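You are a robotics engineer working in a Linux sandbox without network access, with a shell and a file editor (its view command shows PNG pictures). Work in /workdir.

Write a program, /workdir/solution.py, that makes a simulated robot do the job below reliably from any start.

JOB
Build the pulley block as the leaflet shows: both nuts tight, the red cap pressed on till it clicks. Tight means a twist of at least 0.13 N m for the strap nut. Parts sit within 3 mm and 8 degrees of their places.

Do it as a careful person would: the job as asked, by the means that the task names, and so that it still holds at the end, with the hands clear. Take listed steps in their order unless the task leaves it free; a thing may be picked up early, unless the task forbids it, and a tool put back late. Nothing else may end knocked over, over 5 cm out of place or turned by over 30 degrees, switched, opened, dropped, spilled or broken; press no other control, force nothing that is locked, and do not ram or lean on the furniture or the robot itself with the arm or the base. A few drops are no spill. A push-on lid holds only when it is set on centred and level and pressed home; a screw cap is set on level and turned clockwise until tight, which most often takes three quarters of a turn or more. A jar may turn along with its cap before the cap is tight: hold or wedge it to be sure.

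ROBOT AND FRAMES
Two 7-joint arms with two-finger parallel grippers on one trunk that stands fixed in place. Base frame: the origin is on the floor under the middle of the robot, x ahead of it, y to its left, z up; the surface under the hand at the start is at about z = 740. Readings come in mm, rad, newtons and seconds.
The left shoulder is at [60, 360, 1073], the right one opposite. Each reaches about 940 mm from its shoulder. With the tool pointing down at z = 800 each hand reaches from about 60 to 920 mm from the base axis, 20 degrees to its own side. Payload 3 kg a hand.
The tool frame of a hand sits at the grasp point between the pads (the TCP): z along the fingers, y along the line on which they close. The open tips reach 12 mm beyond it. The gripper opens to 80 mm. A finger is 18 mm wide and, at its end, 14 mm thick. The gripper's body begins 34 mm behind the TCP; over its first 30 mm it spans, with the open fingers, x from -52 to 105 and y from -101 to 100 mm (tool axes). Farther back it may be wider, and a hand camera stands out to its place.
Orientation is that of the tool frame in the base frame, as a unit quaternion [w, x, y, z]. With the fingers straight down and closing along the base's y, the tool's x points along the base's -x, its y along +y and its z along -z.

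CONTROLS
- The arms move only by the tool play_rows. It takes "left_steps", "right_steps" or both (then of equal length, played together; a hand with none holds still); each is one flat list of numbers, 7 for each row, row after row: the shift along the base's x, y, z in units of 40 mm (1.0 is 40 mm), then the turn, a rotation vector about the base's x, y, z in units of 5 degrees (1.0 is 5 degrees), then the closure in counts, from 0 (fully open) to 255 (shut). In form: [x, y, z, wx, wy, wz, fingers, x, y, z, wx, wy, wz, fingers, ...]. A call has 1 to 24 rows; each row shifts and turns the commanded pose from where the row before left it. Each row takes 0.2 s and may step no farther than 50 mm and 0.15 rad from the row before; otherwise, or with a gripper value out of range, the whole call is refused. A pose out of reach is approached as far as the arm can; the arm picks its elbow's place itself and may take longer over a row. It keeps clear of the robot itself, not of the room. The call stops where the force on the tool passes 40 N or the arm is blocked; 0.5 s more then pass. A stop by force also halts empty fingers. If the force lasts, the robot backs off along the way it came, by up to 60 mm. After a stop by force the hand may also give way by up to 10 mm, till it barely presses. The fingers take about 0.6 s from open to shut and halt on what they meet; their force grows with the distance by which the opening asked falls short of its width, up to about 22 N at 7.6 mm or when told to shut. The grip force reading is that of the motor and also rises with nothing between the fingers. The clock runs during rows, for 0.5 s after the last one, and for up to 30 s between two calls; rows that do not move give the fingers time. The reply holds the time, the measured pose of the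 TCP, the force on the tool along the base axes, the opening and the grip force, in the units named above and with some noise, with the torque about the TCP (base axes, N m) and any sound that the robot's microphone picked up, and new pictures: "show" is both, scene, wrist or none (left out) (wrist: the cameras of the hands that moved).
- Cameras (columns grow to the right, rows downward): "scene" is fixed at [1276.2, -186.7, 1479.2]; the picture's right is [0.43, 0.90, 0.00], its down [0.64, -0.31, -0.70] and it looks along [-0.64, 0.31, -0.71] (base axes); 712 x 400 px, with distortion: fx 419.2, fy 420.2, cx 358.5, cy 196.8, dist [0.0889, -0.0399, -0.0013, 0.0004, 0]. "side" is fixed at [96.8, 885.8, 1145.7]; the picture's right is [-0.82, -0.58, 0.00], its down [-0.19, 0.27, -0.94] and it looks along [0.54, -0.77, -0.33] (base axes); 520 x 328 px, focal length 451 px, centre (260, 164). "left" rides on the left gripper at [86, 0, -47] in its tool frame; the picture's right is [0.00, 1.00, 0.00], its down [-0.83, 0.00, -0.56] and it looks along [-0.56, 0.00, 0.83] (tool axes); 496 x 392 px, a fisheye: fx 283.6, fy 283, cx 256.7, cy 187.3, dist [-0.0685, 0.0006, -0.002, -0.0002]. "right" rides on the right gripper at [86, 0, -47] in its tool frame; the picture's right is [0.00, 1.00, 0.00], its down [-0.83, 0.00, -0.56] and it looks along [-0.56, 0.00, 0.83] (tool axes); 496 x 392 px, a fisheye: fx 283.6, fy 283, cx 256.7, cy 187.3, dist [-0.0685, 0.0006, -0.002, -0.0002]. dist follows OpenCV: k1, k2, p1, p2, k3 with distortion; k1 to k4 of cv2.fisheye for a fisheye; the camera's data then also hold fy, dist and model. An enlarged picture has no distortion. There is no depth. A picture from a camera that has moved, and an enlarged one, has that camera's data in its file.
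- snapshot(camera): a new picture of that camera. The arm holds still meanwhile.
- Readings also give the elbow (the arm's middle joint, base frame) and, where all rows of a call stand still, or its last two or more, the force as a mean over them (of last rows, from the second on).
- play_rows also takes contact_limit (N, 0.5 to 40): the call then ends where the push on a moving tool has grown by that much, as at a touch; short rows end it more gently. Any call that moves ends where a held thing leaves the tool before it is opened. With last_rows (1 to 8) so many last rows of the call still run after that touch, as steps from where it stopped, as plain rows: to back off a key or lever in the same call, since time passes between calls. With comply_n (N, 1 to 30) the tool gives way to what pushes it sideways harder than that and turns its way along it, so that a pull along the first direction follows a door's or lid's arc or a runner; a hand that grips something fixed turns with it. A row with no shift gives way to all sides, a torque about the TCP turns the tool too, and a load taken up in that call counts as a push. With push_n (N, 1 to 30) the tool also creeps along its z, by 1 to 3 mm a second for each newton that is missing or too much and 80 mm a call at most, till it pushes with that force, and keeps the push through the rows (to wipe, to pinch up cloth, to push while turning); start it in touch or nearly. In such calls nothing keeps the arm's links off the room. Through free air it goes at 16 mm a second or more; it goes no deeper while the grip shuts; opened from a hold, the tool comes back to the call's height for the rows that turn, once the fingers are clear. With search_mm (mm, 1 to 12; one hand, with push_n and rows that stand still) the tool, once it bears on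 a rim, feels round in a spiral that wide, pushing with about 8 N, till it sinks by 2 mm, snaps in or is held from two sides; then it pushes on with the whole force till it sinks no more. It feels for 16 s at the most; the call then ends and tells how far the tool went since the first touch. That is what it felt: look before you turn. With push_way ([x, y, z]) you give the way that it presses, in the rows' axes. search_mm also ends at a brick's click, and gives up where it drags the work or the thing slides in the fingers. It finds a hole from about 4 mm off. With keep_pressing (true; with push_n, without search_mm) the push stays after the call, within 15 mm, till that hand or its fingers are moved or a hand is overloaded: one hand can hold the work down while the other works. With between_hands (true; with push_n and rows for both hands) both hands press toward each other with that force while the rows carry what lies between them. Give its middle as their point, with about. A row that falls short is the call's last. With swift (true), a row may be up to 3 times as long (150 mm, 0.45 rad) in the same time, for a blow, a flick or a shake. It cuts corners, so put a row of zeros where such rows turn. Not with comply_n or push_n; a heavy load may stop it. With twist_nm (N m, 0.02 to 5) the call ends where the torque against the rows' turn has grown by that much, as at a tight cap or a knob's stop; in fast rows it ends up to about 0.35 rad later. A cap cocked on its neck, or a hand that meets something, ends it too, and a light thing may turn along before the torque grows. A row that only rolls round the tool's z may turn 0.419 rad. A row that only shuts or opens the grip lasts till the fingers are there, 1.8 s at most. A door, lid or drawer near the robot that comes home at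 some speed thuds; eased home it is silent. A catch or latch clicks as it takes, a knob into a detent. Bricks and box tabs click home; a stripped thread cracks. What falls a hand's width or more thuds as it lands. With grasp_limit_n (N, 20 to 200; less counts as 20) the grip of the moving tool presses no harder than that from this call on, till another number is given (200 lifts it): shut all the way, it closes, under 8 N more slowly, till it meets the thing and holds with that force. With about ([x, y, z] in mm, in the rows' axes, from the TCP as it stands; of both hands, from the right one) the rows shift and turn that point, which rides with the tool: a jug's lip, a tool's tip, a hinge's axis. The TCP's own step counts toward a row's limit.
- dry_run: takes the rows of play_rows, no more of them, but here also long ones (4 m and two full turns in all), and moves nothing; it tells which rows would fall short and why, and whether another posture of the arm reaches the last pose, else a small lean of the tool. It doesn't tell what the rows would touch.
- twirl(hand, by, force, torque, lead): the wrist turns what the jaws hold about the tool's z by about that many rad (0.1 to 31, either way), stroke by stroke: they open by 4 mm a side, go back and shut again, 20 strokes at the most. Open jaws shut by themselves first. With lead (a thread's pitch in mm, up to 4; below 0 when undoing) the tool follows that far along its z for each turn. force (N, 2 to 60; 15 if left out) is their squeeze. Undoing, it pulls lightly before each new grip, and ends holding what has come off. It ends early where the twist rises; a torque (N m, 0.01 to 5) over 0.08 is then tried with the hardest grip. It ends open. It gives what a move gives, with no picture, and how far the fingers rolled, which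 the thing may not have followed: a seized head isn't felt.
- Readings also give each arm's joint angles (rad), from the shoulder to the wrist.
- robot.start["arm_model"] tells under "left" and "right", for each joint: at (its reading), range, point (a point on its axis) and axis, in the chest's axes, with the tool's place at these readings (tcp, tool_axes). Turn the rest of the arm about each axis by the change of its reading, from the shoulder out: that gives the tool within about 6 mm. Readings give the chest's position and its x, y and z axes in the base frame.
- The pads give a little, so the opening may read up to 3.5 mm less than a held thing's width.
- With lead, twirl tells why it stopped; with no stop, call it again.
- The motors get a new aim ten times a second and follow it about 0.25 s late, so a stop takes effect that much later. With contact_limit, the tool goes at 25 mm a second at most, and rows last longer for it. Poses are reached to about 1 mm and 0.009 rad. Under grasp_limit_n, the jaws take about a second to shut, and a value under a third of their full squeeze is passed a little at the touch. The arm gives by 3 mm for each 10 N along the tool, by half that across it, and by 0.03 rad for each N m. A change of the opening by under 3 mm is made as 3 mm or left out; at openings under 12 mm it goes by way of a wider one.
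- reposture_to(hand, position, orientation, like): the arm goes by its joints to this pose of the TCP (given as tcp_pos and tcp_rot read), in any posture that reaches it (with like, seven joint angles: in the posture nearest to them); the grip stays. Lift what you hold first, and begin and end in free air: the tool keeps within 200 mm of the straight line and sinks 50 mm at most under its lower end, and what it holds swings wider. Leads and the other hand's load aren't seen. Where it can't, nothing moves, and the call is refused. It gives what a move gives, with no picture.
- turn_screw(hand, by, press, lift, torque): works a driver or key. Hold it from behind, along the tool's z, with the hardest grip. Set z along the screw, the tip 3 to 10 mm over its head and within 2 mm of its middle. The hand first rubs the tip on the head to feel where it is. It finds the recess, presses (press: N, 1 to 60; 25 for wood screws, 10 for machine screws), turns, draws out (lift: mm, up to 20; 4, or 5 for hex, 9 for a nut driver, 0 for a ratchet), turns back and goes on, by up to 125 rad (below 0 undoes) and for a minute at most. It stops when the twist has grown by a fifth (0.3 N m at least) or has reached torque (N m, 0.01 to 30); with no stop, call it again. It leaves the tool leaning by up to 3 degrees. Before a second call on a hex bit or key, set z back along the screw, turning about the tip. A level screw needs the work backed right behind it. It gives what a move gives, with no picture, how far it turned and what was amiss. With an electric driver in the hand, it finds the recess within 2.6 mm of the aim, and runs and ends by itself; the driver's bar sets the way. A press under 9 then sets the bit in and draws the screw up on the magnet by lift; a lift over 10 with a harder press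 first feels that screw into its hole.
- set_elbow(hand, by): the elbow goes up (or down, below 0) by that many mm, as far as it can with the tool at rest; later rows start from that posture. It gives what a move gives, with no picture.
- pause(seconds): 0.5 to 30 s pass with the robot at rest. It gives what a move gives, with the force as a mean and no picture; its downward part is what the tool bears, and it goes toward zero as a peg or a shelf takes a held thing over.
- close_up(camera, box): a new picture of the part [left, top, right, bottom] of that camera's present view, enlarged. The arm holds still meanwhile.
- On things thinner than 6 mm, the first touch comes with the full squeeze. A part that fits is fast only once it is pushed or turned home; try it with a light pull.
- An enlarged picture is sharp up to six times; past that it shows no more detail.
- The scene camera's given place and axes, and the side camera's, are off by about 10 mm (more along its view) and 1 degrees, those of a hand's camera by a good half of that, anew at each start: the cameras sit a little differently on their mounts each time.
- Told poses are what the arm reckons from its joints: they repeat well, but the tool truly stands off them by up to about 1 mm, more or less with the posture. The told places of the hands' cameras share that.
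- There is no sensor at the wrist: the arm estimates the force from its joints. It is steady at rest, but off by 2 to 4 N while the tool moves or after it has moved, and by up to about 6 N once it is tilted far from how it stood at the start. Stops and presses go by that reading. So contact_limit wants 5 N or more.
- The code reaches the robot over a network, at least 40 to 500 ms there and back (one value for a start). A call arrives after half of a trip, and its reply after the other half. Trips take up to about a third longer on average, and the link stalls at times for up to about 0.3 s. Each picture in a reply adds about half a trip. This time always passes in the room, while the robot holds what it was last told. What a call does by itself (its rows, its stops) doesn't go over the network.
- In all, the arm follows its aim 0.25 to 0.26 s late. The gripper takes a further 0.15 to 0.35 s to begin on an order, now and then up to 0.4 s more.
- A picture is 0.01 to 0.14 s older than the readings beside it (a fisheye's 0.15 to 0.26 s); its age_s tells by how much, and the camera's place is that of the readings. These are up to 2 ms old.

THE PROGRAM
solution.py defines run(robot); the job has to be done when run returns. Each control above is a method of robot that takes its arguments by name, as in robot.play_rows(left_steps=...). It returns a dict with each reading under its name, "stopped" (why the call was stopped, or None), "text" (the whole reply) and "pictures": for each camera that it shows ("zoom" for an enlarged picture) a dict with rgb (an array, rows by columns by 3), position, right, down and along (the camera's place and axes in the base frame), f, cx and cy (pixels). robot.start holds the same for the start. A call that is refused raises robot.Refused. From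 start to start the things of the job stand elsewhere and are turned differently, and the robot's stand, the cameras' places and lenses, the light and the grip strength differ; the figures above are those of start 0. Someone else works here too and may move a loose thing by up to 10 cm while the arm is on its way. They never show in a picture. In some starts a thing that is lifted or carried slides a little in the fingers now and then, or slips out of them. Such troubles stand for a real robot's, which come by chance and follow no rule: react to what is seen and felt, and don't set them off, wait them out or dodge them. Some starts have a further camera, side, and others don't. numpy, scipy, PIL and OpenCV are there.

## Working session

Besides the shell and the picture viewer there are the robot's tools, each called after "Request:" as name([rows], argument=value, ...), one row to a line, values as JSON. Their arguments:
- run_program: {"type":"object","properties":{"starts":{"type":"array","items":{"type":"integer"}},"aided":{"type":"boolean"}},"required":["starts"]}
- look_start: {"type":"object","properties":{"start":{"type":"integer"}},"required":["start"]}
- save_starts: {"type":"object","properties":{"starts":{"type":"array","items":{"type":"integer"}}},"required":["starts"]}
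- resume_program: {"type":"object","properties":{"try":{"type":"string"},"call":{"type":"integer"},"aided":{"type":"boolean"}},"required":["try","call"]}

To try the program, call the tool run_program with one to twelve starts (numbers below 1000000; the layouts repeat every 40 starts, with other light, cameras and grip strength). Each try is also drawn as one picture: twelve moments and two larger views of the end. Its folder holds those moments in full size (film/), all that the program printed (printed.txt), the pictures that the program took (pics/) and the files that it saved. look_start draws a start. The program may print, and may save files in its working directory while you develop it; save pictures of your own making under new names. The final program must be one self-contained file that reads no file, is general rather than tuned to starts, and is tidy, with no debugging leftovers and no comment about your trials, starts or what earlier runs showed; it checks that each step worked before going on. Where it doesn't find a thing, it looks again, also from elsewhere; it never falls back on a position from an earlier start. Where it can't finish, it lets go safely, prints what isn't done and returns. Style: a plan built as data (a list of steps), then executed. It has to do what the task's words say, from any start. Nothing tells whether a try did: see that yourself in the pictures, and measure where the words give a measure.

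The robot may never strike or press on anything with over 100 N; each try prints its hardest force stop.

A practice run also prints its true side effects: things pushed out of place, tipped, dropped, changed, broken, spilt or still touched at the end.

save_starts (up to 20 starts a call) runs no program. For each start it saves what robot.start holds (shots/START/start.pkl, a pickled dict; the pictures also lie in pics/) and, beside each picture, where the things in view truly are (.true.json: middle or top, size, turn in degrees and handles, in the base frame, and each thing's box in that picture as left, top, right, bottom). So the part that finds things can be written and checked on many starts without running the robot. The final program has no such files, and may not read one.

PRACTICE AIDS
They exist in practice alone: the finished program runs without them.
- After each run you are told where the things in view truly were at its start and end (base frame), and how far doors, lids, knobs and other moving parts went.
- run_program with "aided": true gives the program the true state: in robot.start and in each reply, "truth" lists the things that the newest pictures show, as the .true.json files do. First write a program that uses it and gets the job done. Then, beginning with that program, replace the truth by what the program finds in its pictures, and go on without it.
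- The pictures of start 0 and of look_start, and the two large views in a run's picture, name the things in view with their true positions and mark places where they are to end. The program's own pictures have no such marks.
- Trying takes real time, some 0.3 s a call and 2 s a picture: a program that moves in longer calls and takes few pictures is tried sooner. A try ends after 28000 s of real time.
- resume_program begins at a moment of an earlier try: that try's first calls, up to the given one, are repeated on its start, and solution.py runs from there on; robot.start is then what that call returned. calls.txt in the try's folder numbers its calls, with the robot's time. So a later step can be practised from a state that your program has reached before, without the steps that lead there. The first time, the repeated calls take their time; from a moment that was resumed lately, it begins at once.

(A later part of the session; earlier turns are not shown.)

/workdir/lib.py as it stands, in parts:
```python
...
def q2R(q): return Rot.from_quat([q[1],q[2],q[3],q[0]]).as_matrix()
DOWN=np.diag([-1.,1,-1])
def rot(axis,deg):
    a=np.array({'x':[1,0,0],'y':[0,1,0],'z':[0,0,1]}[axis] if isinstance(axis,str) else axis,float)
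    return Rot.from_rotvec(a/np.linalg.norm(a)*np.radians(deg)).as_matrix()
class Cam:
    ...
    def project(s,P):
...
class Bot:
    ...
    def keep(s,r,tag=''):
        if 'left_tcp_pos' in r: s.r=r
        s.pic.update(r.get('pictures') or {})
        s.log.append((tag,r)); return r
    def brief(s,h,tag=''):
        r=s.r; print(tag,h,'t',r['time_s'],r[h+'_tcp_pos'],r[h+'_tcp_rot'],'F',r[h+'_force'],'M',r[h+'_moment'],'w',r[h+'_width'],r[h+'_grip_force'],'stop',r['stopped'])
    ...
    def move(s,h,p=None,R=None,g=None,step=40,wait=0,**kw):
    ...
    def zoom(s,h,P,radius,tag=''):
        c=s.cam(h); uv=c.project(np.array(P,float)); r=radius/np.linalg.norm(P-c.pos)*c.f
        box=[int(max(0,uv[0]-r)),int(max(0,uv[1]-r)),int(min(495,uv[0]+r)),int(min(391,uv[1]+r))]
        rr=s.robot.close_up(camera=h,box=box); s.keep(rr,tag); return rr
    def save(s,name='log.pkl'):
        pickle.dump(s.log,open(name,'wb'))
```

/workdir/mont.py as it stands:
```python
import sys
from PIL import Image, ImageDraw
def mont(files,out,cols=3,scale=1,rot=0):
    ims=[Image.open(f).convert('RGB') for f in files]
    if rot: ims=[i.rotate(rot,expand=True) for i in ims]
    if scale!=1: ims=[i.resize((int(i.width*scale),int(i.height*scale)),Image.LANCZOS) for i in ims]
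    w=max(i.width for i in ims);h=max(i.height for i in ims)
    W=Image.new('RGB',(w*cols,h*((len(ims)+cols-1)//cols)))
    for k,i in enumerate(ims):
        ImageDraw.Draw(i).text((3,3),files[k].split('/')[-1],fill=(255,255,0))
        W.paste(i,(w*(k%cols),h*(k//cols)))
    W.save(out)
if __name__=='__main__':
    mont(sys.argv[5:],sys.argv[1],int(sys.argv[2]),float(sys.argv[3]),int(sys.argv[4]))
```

View /tmp/s0.png

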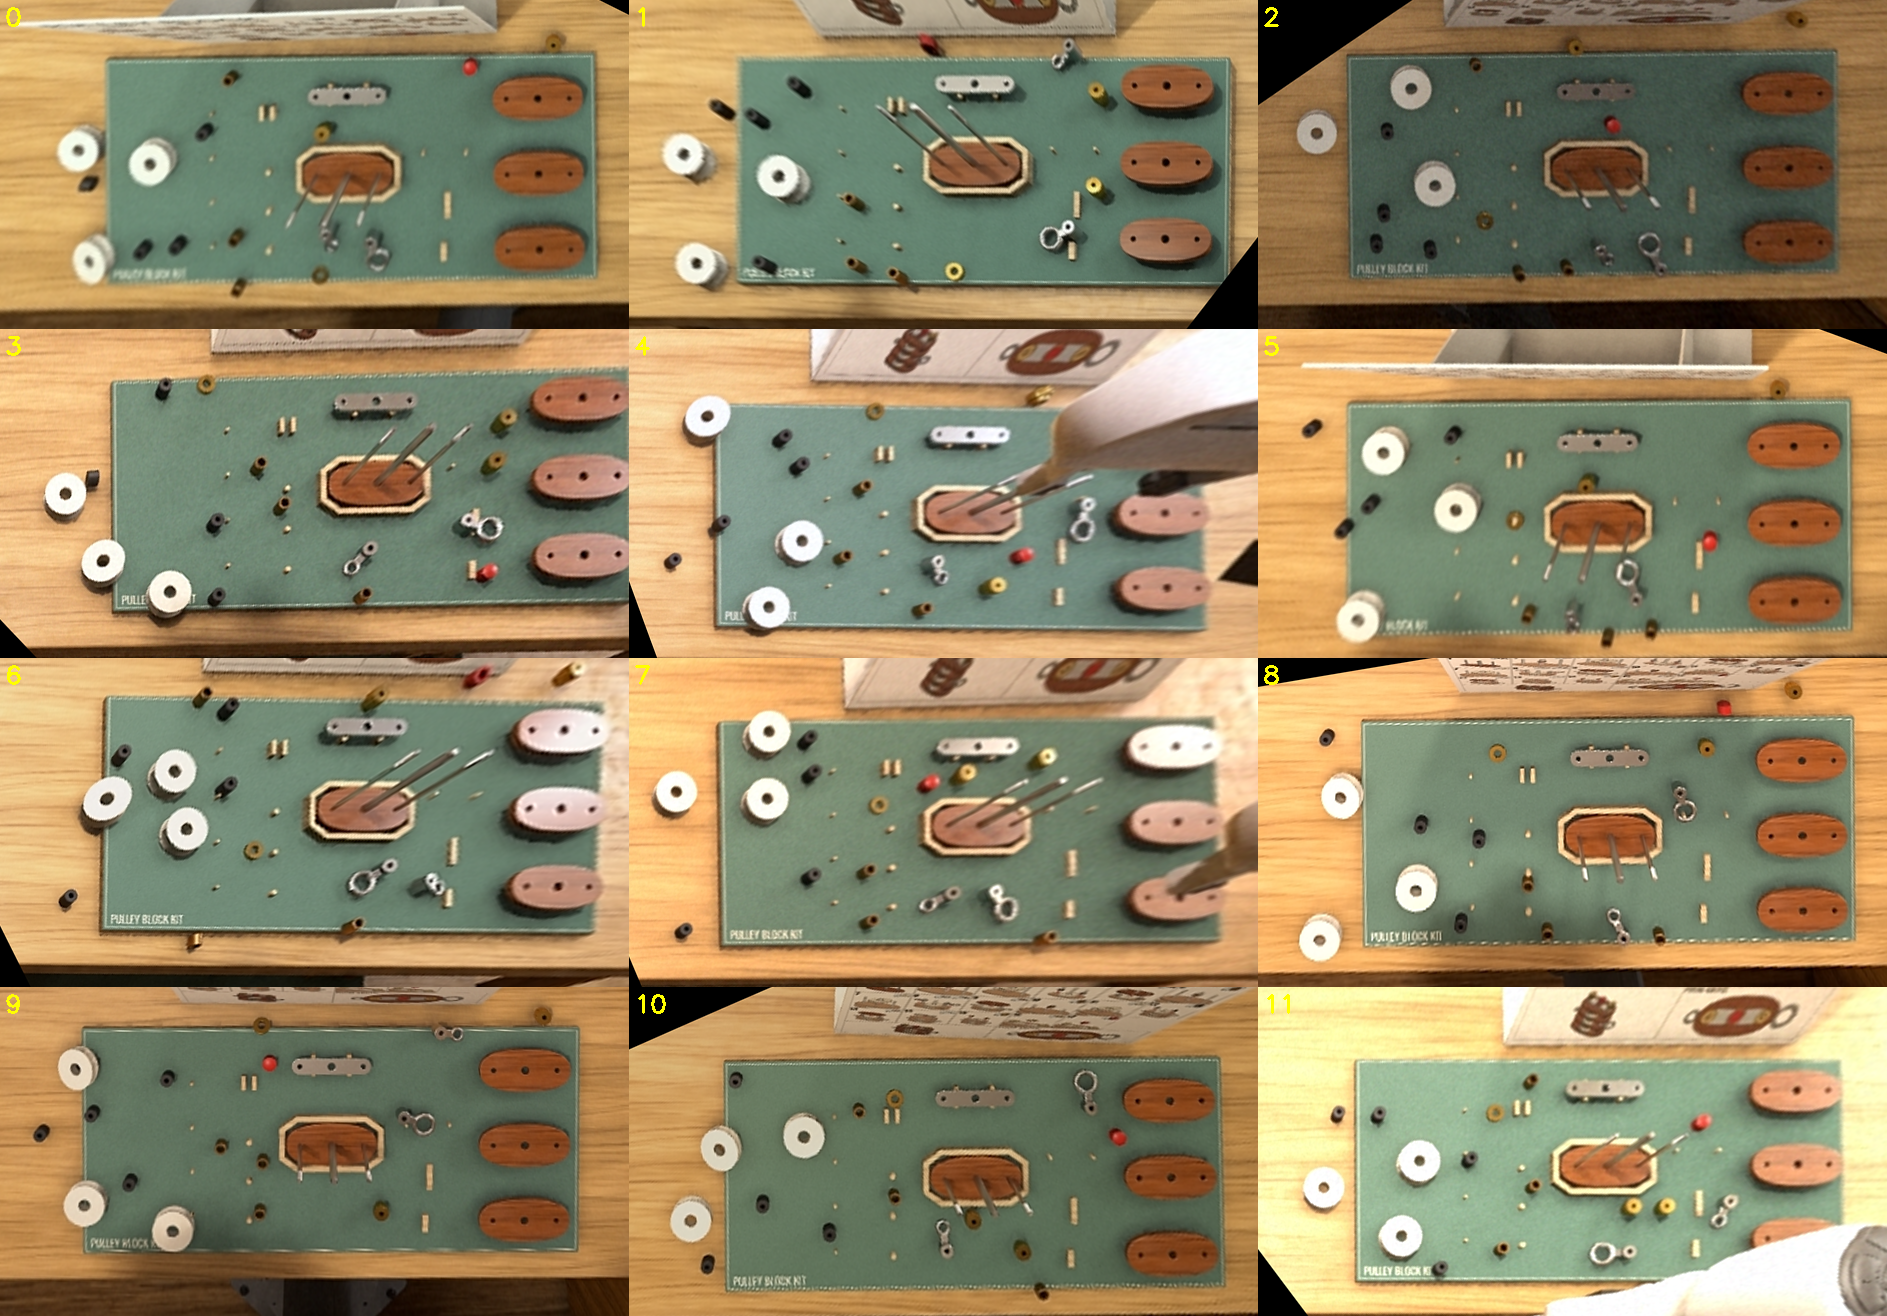

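View /tmp/s1.png

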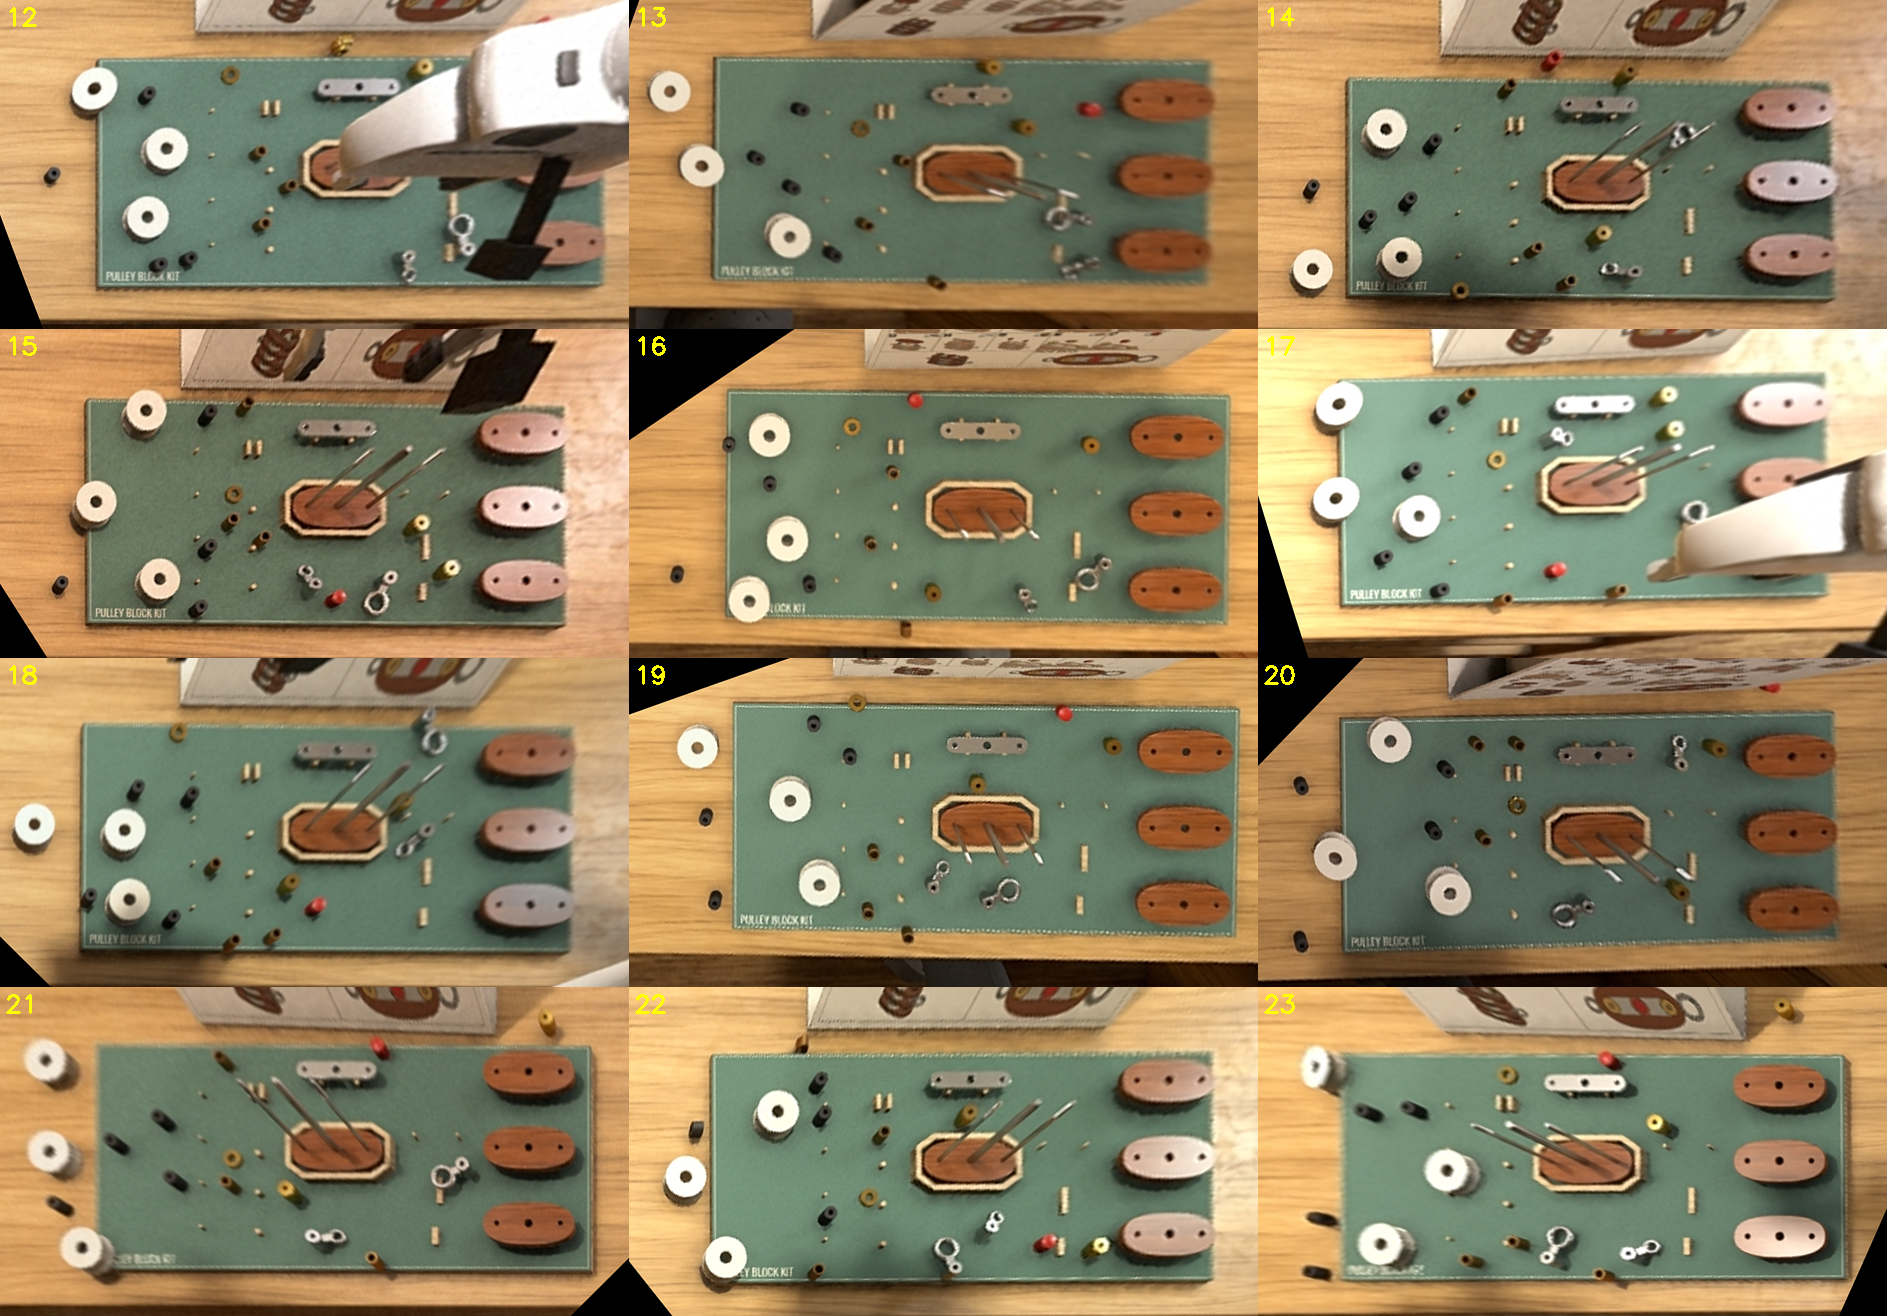

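View /tmp/s2.png

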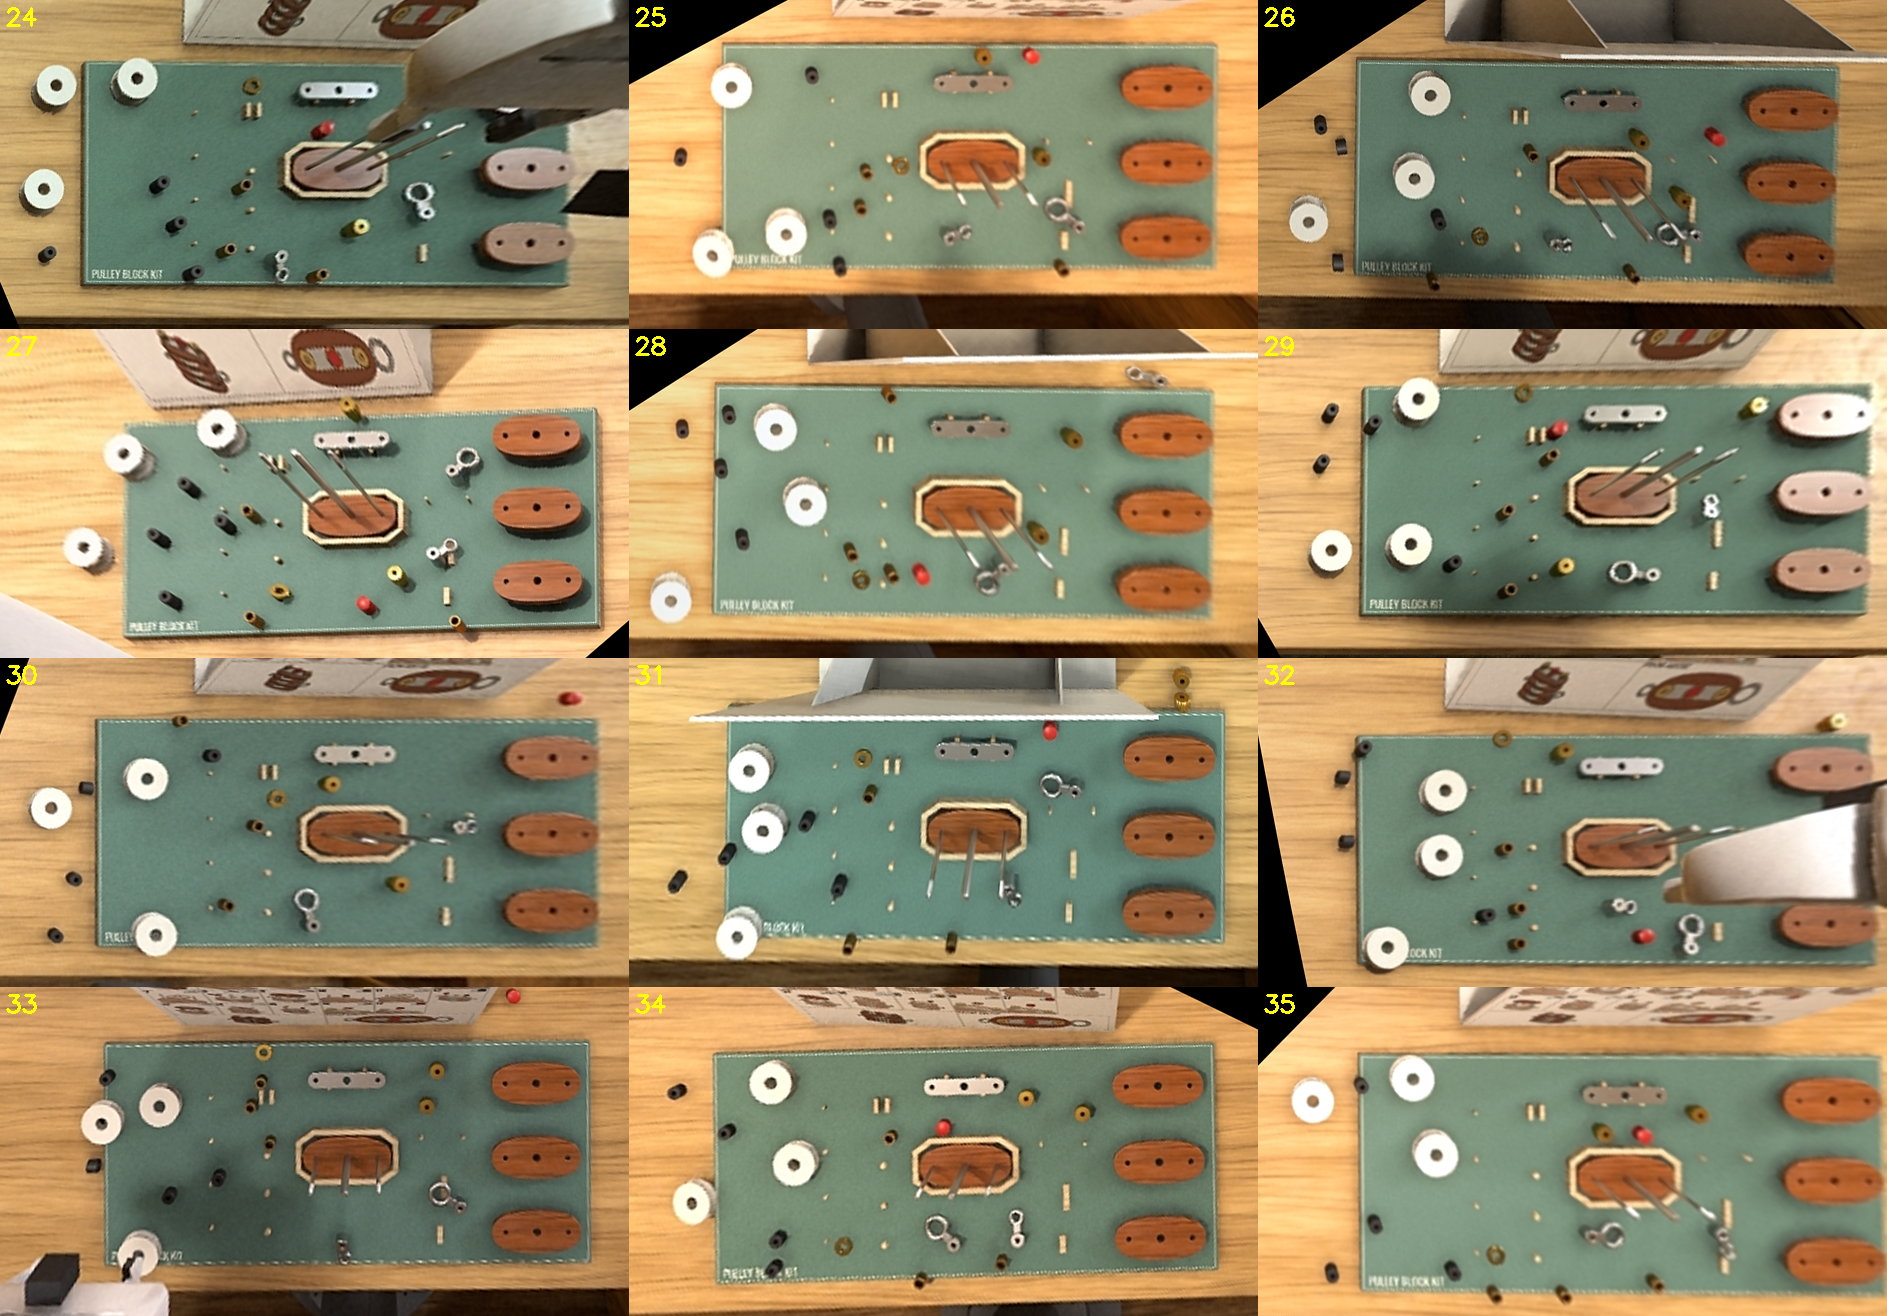

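```bash
cd /workdir; cat > solution.py <<'EOF'
import sys; sys.path.insert(0,'/workdir')
from lib import *
def run(robot):
    b=Bot(robot)
    side=Cam(robot.start['pictures']['side'])
    P=np.array([470,380,1000.])
    def shot(c,r):
        uv=side.project(c); k=r/np.linalg.norm(c-side.pos)*side.f
        b.keep(robot.close_up(camera='side',box=[int(uv[0]-k),max(0,int(uv[1]-k)),int(uv[0]+k),int(uv[1]+k)]))
    v=side.pos-(P+[0,0,40]); v/=np.linalg.norm(v)
    z=np.array([0,0,-1.]); z=z-v*(z@v); z/=np.linalg.norm(z)
    for name,R in (('y',np.array([np.cross(v,z),v,z]).T),('x',np.array([v,np.cross(z,v),z]).T)):
        for g in (0,255):
            b.move('left',P,R,g=g,wait=4); b.brief('left')
            if g==0: shot(P-R[:,2]*90,170)
            shot(P-R[:,2]*40,110); shot(P-R[:,2]*15,55)
    R=np.array([-v,np.cross(z,-v),z]).T
    b.move('left',P,np.array([np.cross(v,z),v,z]).T,g=128)
    b.move('left',P,R,wait=4); b.brief('left'); shot(P-R[:,2]*90,170); shot(P-R[:,2]*15,55)
    b.save()
EOF
```

```text
(no output)
```

Request:
run_program(starts=[0])

```text
start 0: the program ran to its end; ended at 22 s after 18 calls; force stops 0; side effects: none; picture: runs/006_start0/film.png
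truly, at the start (base frame, mm): bronze bush middle [556.0, 257.0, 756.0], turned 112.0 degrees; white sheave middle [597.0, 464.0, 753.0], turned -74.0 degrees; black spacer middle [617.0, 342.0, 756.0], turned -172.0 degrees; black spacer middle [611.0, 391.0, 756.0], turned 176.0 degrees; teak cheek middle [610.0, -168.0, 760.0], turned -90.0 degrees; bronze bush middle [850.0, 266.0, 756.0], turned 56.0 degrees; white sheave middle [749.0, 485.0, 747.0], turned -83.0 degrees; small becket eye middle [622.0, 129.0, 755.0], turned -174.0 degrees; large head eye middle [602.0, 64.0, 755.0], turned -168.0 degrees; teak cheek middle [715.0, -168.0, 760.0], turned -90.0 degrees; bronze bush middle [626.0, 260.0, 756.0], turned -99.0 degrees; white sheave middle [735.0, 376.0, 756.0], turned -105.0 degrees; black spacer middle [698.0, 475.0, 748.0], turned -3.0 degrees; black spacer middle [775.0, 303.0, 756.0], turned 47.0 degrees; teak cheek middle [820.0, -168.0, 760.0], turned -90.0 degrees; steel strap middle [825.0, 100.0, 759.0], turned -90.0 degrees
truly, at the end (base frame, mm): bronze bush middle [556.0, 257.0, 756.0], turned 112.0 degrees; white sheave middle [597.0, 464.0, 753.0], turned -74.0 degrees; black spacer middle [617.0, 342.0, 756.0], turned -172.0 degrees; black spacer middle [611.0, 391.0, 756.0], turned 176.0 degrees; teak cheek middle [610.0, -168.0, 760.0], turned -90.0 degrees; bronze bush middle [850.0, 266.0, 756.0], turned 56.0 degrees; white sheave middle [749.0, 485.0, 747.0], turned -83.0 degrees; small becket eye middle [622.0, 129.0, 755.0], turned -174.0 degrees; large head eye middle [602.0, 64.0, 755.0], turned -168.0 degrees; teak cheek middle [715.0, -168.0, 760.0], turned -90.0 degrees; bronze bush middle [626.0, 260.0, 756.0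], turned -99.0 degrees; white sheave middle [735.0, 376.0, 756.0], turned -105.0 degrees; black spacer middle [698.0, 475.0, 748.0], turned -3.0 degrees; black spacer middle [775.0, 303.0, 756.0], turned 47.0 degrees; teak cheek middle [820.0, -168.0, 760.0], turned -90.0 degrees; steel strap middle [825.0, 100.0, 759.0], turned -90.0 degrees
 left t 2.5 [470.2, 380.2, 1000.4] [-0.023, -0.312, 0.947, 0.08] F [1.5, -0.3, 1.8] M [-0.06, 0.08, 0.04] w 80.1 0.0 stop None
 left t 5.4 [469.8, 379.7, 999.5] [-0.029, -0.311, 0.947, 0.078] F [0.8, -0.7, 2.7] M [0.09, 0.07, 0.04] w 0.0 16.8 stop None
 left t 10.1 [469.8, 379.8, 999.5] [-0.074, 0.448, 0.89, 0.038] F [1.3, -3.1, 0.8] M [0.48, 0.18, 0.08] w 80.1 0.0 stop None
 left t 13.1 [469.7, 379.8, 1000.0] [-0.075, 0.449, 0.889, 0.038] F [0.8, -3.1, 0.6] M [0.37, 0.06, -0.06] w 0.0 17.2 stop None
 left t 21.1 [469.9, 379.8, 1000.4] [-0.036, 0.888, -0.453, -0.075] F [2.2, -1.5, 1.3] M [0.28, 0.18, 0.02] w 40.0 0.0 stop None
```

```bash
cd /workdir; P=runs/006_start0/pics; python3 mont.py /tmp/a.png 4 1 0 $P/*zoom.png
```

```text
(no output)
```

View /tmp/a.png

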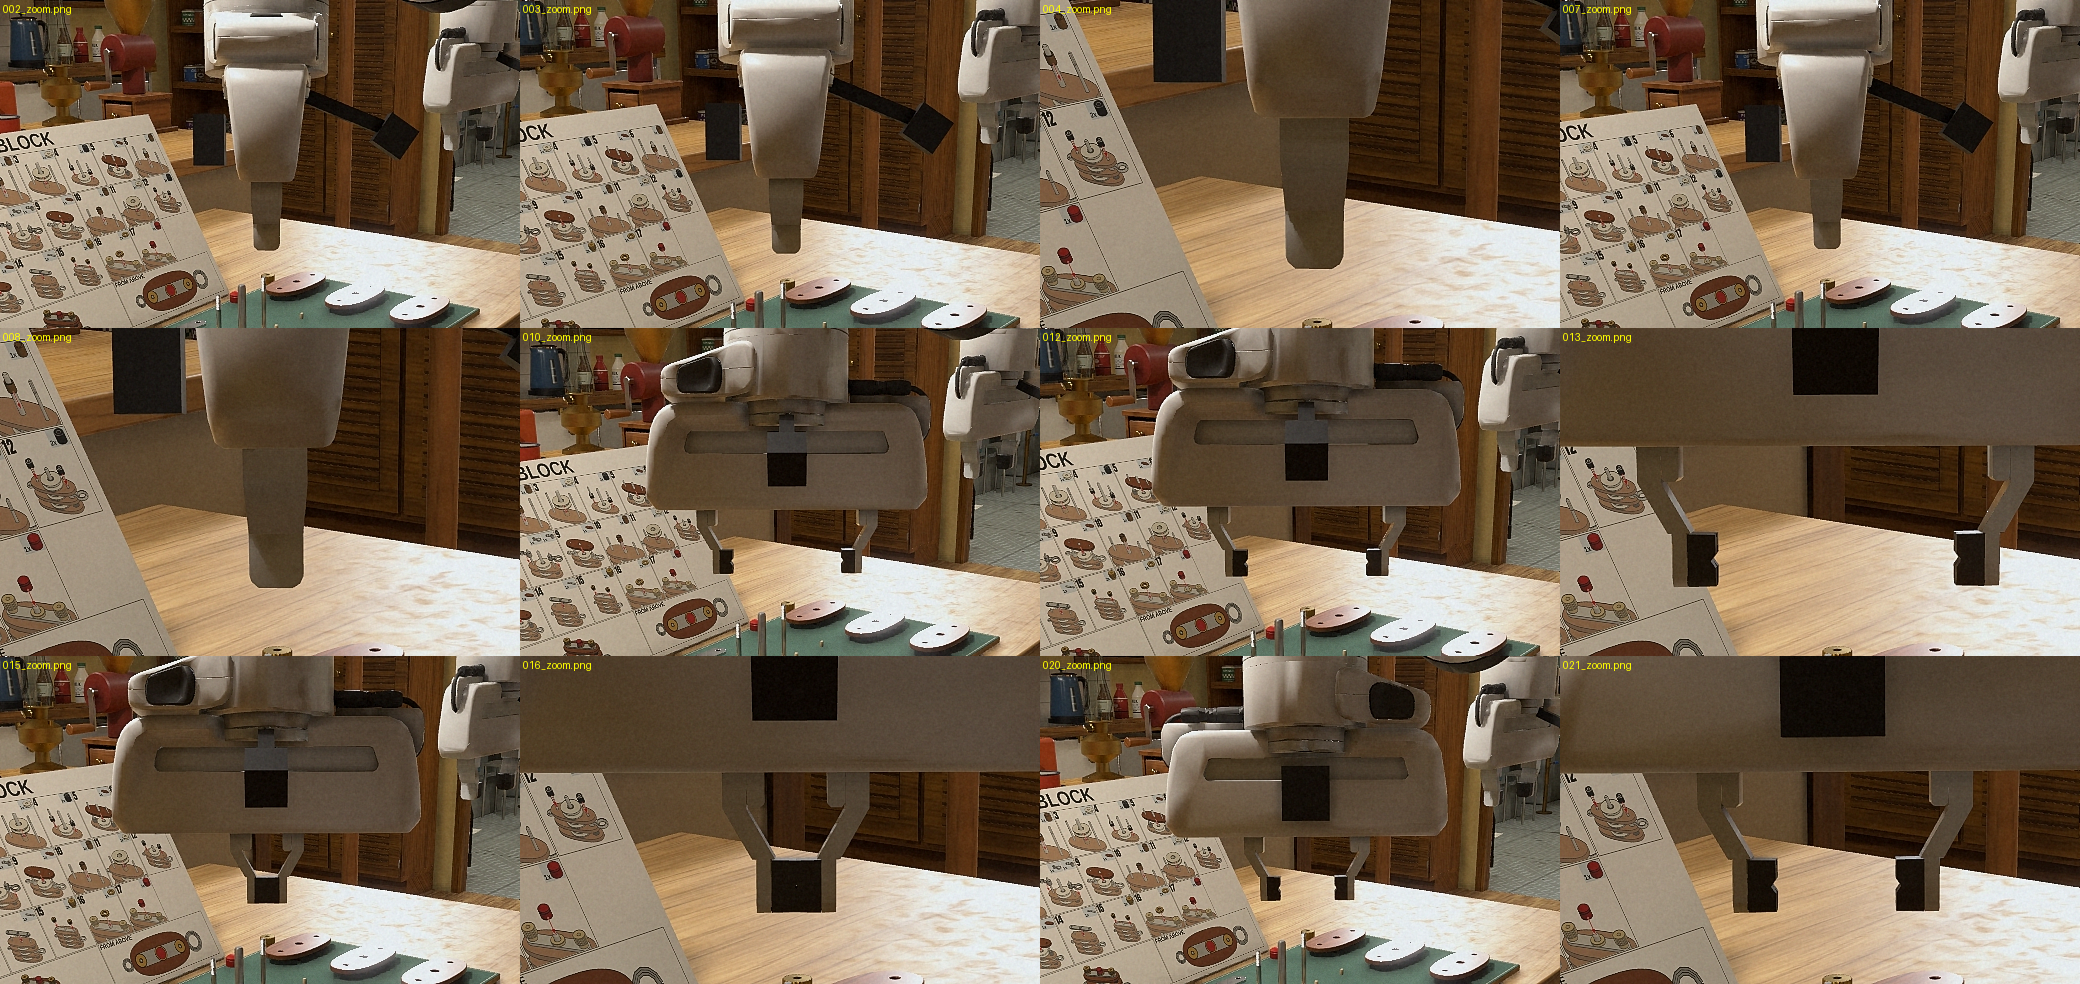

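```bash
cd /workdir; cat > /tmp/hand.py <<'EOF'
from lib import *
L=pickle.load(open('runs/006_start0/log.pkl','rb'))
pose=None; outs=[]
k=0
for tag,r in L:
    if 'left_tcp_pos' in r: pose=(np.array(r['left_tcp_pos']),q2R(r['left_tcp_rot']))
    if 'zoom' in r.get('pictures',{}):
        c=Cam(r['pictures']['zoom']); P,R=pose
        if k in (0,2,5,7,10):
            ax=0 if k<5 else 1
            res=0.35 if k in (0,5,10) else 0.2
            n=640
            us=(np.arange(n)-n/2)*res; zs=(np.arange(n)-n+70)*res
            pts=P+us[None,:,None]*R[:,ax]+zs[:,None,None]*R[:,2]
            uv=c.project(pts).astype(np.float32)
            im=cv2.remap(c.rgb,uv[...,0],uv[...,1],cv2.INTER_CUBIC)
            im=(255*(im/255.)**0.6).astype(np.uint8)
            st=20 if res>0.3 else 10
            for v in range(-200,200,st):
                x=int(v/res+n/2); y=int(v/res+n-70)
                ov=im.copy(); cv2.line(ov,(x,0),(x,n),(0,255,255),1); cv2.line(ov,(0,y),(n,y),(0,255,255),1); im=cv2.addWeighted(im,0.7,ov,0.3,0)
                cv2.putText(im,str(v),(x+2,12),0,0.4,(0,255,0),1); cv2.putText(im,str(v),(2,y-2),0,0.4,(0,255,0),1)
            outs.append(im)
        k+=1
outs.append(outs[0]*0)
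Image.fromarray(np.vstack([np.hstack(outs[:3]),np.hstack(outs[3:6])])).save('/tmp/a.png')
EOF
PYTHONPATH=/workdir python3 /tmp/hand.py
```

```text
Traceback (most recent call last):
  File "/tmp/hand.py", line 1, in <module>
    from lib import *
  File "/workdir/lib.py", line 1, in <module>
    import numpy as np, cv2, pickle, json
ModuleNotFoundError: No module named 'cv2'
```

View /tmp/a.png

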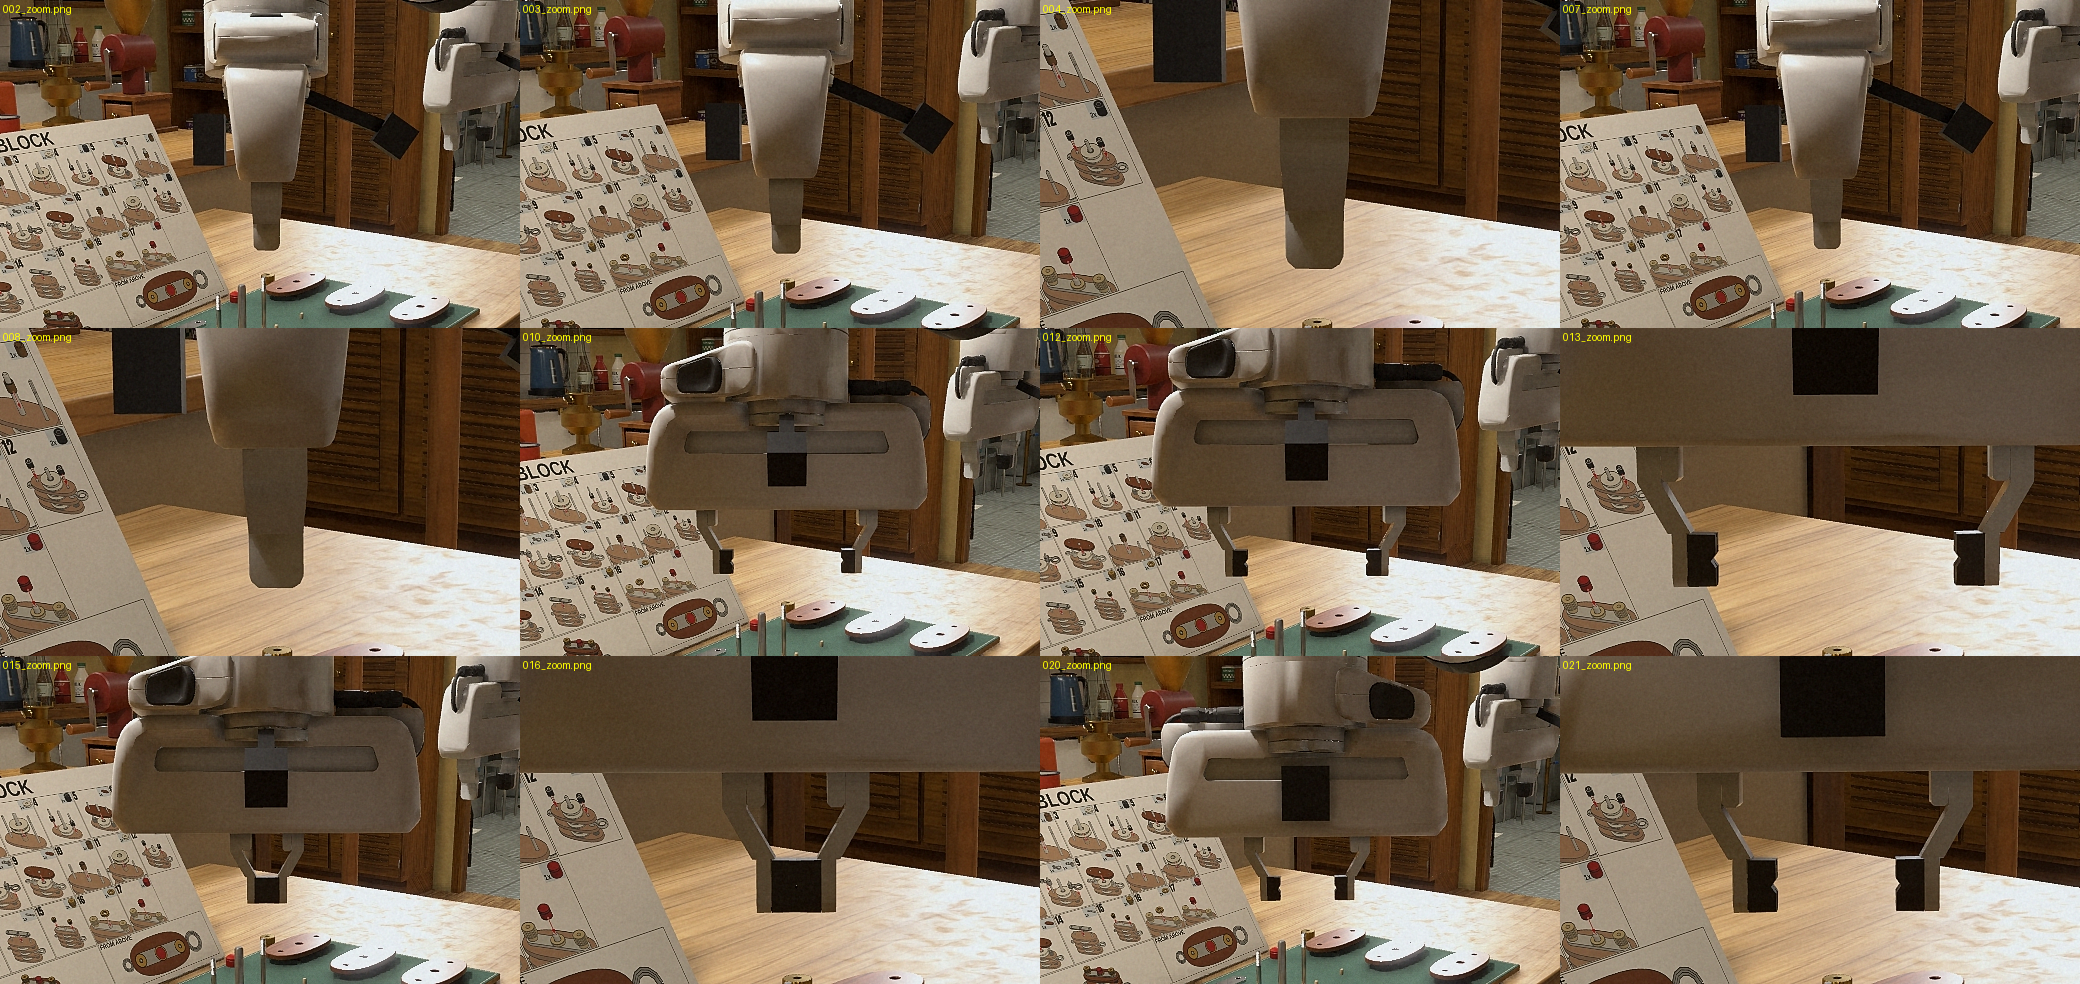

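```bash
cd /workdir; echo $PYTHONPATH; mkdir -p dev; mv /tmp/hand.py dev/; cat > py <<'EOF'
#!/bin/bash
PYTHONPATH=/workdir:/workdir/dev:$PYTHONPATH exec python3 "$@"
EOF
chmod +x py; ./py dev/hand.py; python3 -c "import cv2,scipy,numpy;print(cv2.__version__,scipy.__version__,numpy.__version__)"
```

```text
4.12.0 1.16.1 2.3.5
```

View /tmp/a.png

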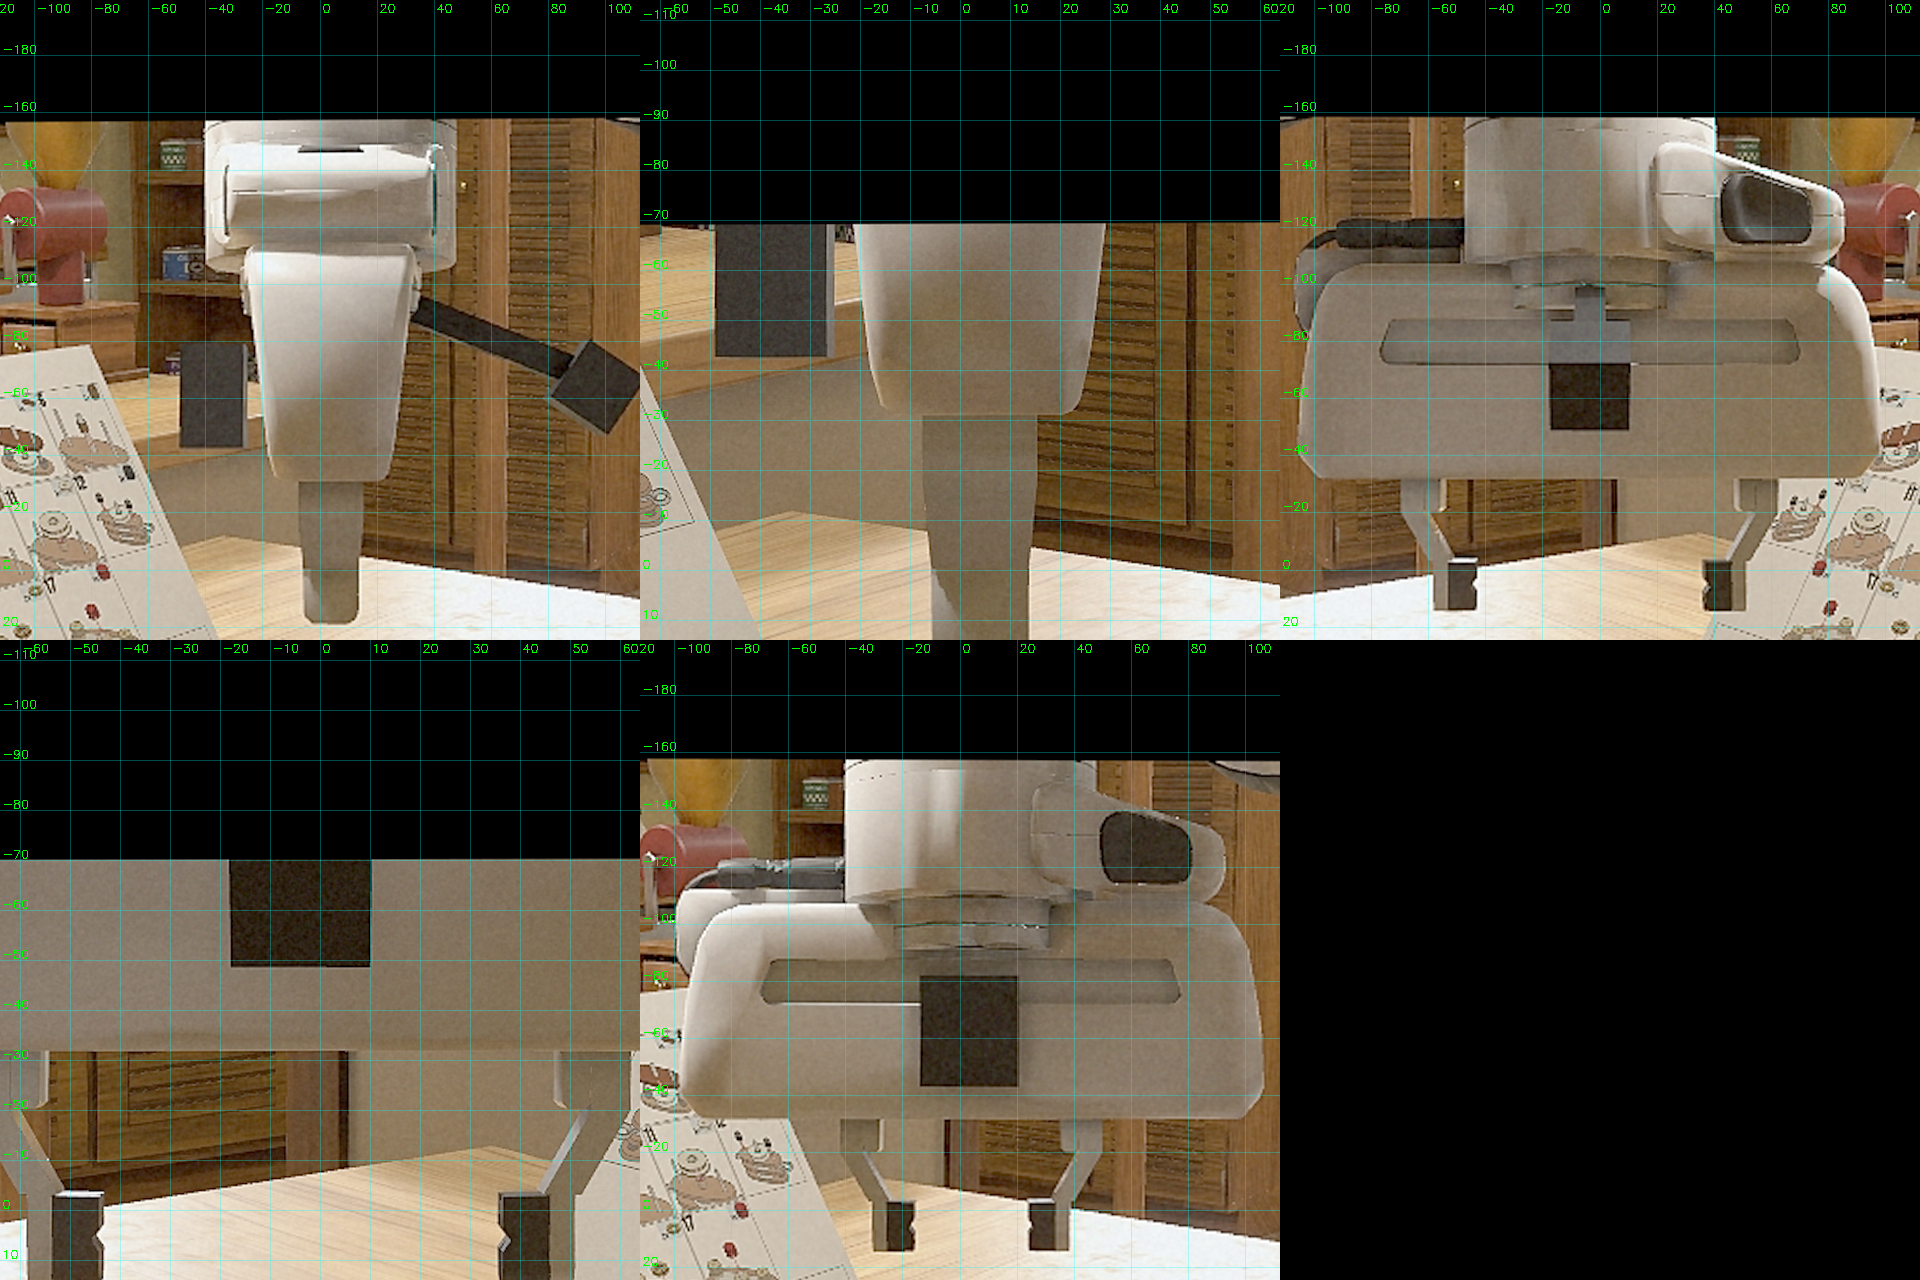

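```bash
cd /workdir; cat >> lib.py <<'EOF'
def hand_R(yaw=0,pitch=0,roll=0): return rot('z',yaw)@rot('x',roll)@rot('y',-pitch)@DOWN
def look(b,h,T,yaw,pitch,rel,radius,tag):
    """put target T at tool coords rel, zoom"""
    R=hand_R(yaw,pitch); T=np.array(T,float)
    b.move(h,T-R@np.array(rel,float),R,wait=1)
    if np.linalg.norm(b.pose(h)[0]-(T-R@np.array(rel,float)))>3: print('short',tag)
    return b.zoom(h,T,radius,tag)
EOF
cat > solution.py <<'EOF'
from lib import *
CAL=[(0,0,(0,0,80)),(0,0,(50,45,70)),(0,0,(50,-45,110)),(0,0,(-30,0,130)),(70,0,(0,0,80)),(0,22,(10,0,85)),(-70,0,(0,0,80)),(0,-30,(0,0,80))]
def run(robot):
    b=Bot(robot)
    for yaw,p,rel in CAL: look(b,'right',[610,-168,764],yaw,p,rel,72,'cal_right')
    b.move('right',[600,-100,900],DOWN)
    for yaw in (-40,0,40):
        look(b,'right',[602,64,755],yaw,0,(10,0,80),42,'big')
        b.zoom('right',[622,129,755],35,'small'); b.zoom('right',[566,137,750],20,'washer')
    b.move('right',[600,-100,920],DOWN)
    for y in (-50,0,50):
        b.move('right',[790,-100+y,850],hand_R(0,20),wait=1); b.zoom('right',[858,-73,755],20,'cap')
    b.move('right',[500,-350,950],DOWN)
    for yaw,p,rel in CAL: look(b,'left',[715,376,763],yaw,p,rel,60,'cal_left')
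    for yaw in (-50,0,50):
        look(b,'left',[626,260,756],yaw,0,(10,0,70),18,'bush'); b.zoom('left',[617,342,756],18,'spacer')
    b.move('left',[650,200,920],DOWN)
    for yaw,z in ((-80,60),(-40,30),(0,60)):
        look(b,'left',[715,100,838],yaw,0,(0,0,z),14,'pin0'); b.zoom('left',[715,144,835],14,'pinL'); b.zoom('left',[715,56,835],14,'pinR'); b.zoom('left',[715,100,780],95,'jig')
        b.zoom('left',[768,133,757],20,'nut'); b.zoom('left',[825,100,759],65,'strap')
    b.move('left',[790,130,900],hand_R(-20,-15),wait=1); b.zoom('left',[825,100,759],65,'strap'); b.zoom('left',[768,133,757],20,'nut')
    b.save()
EOF
```

```text
(no output)
```

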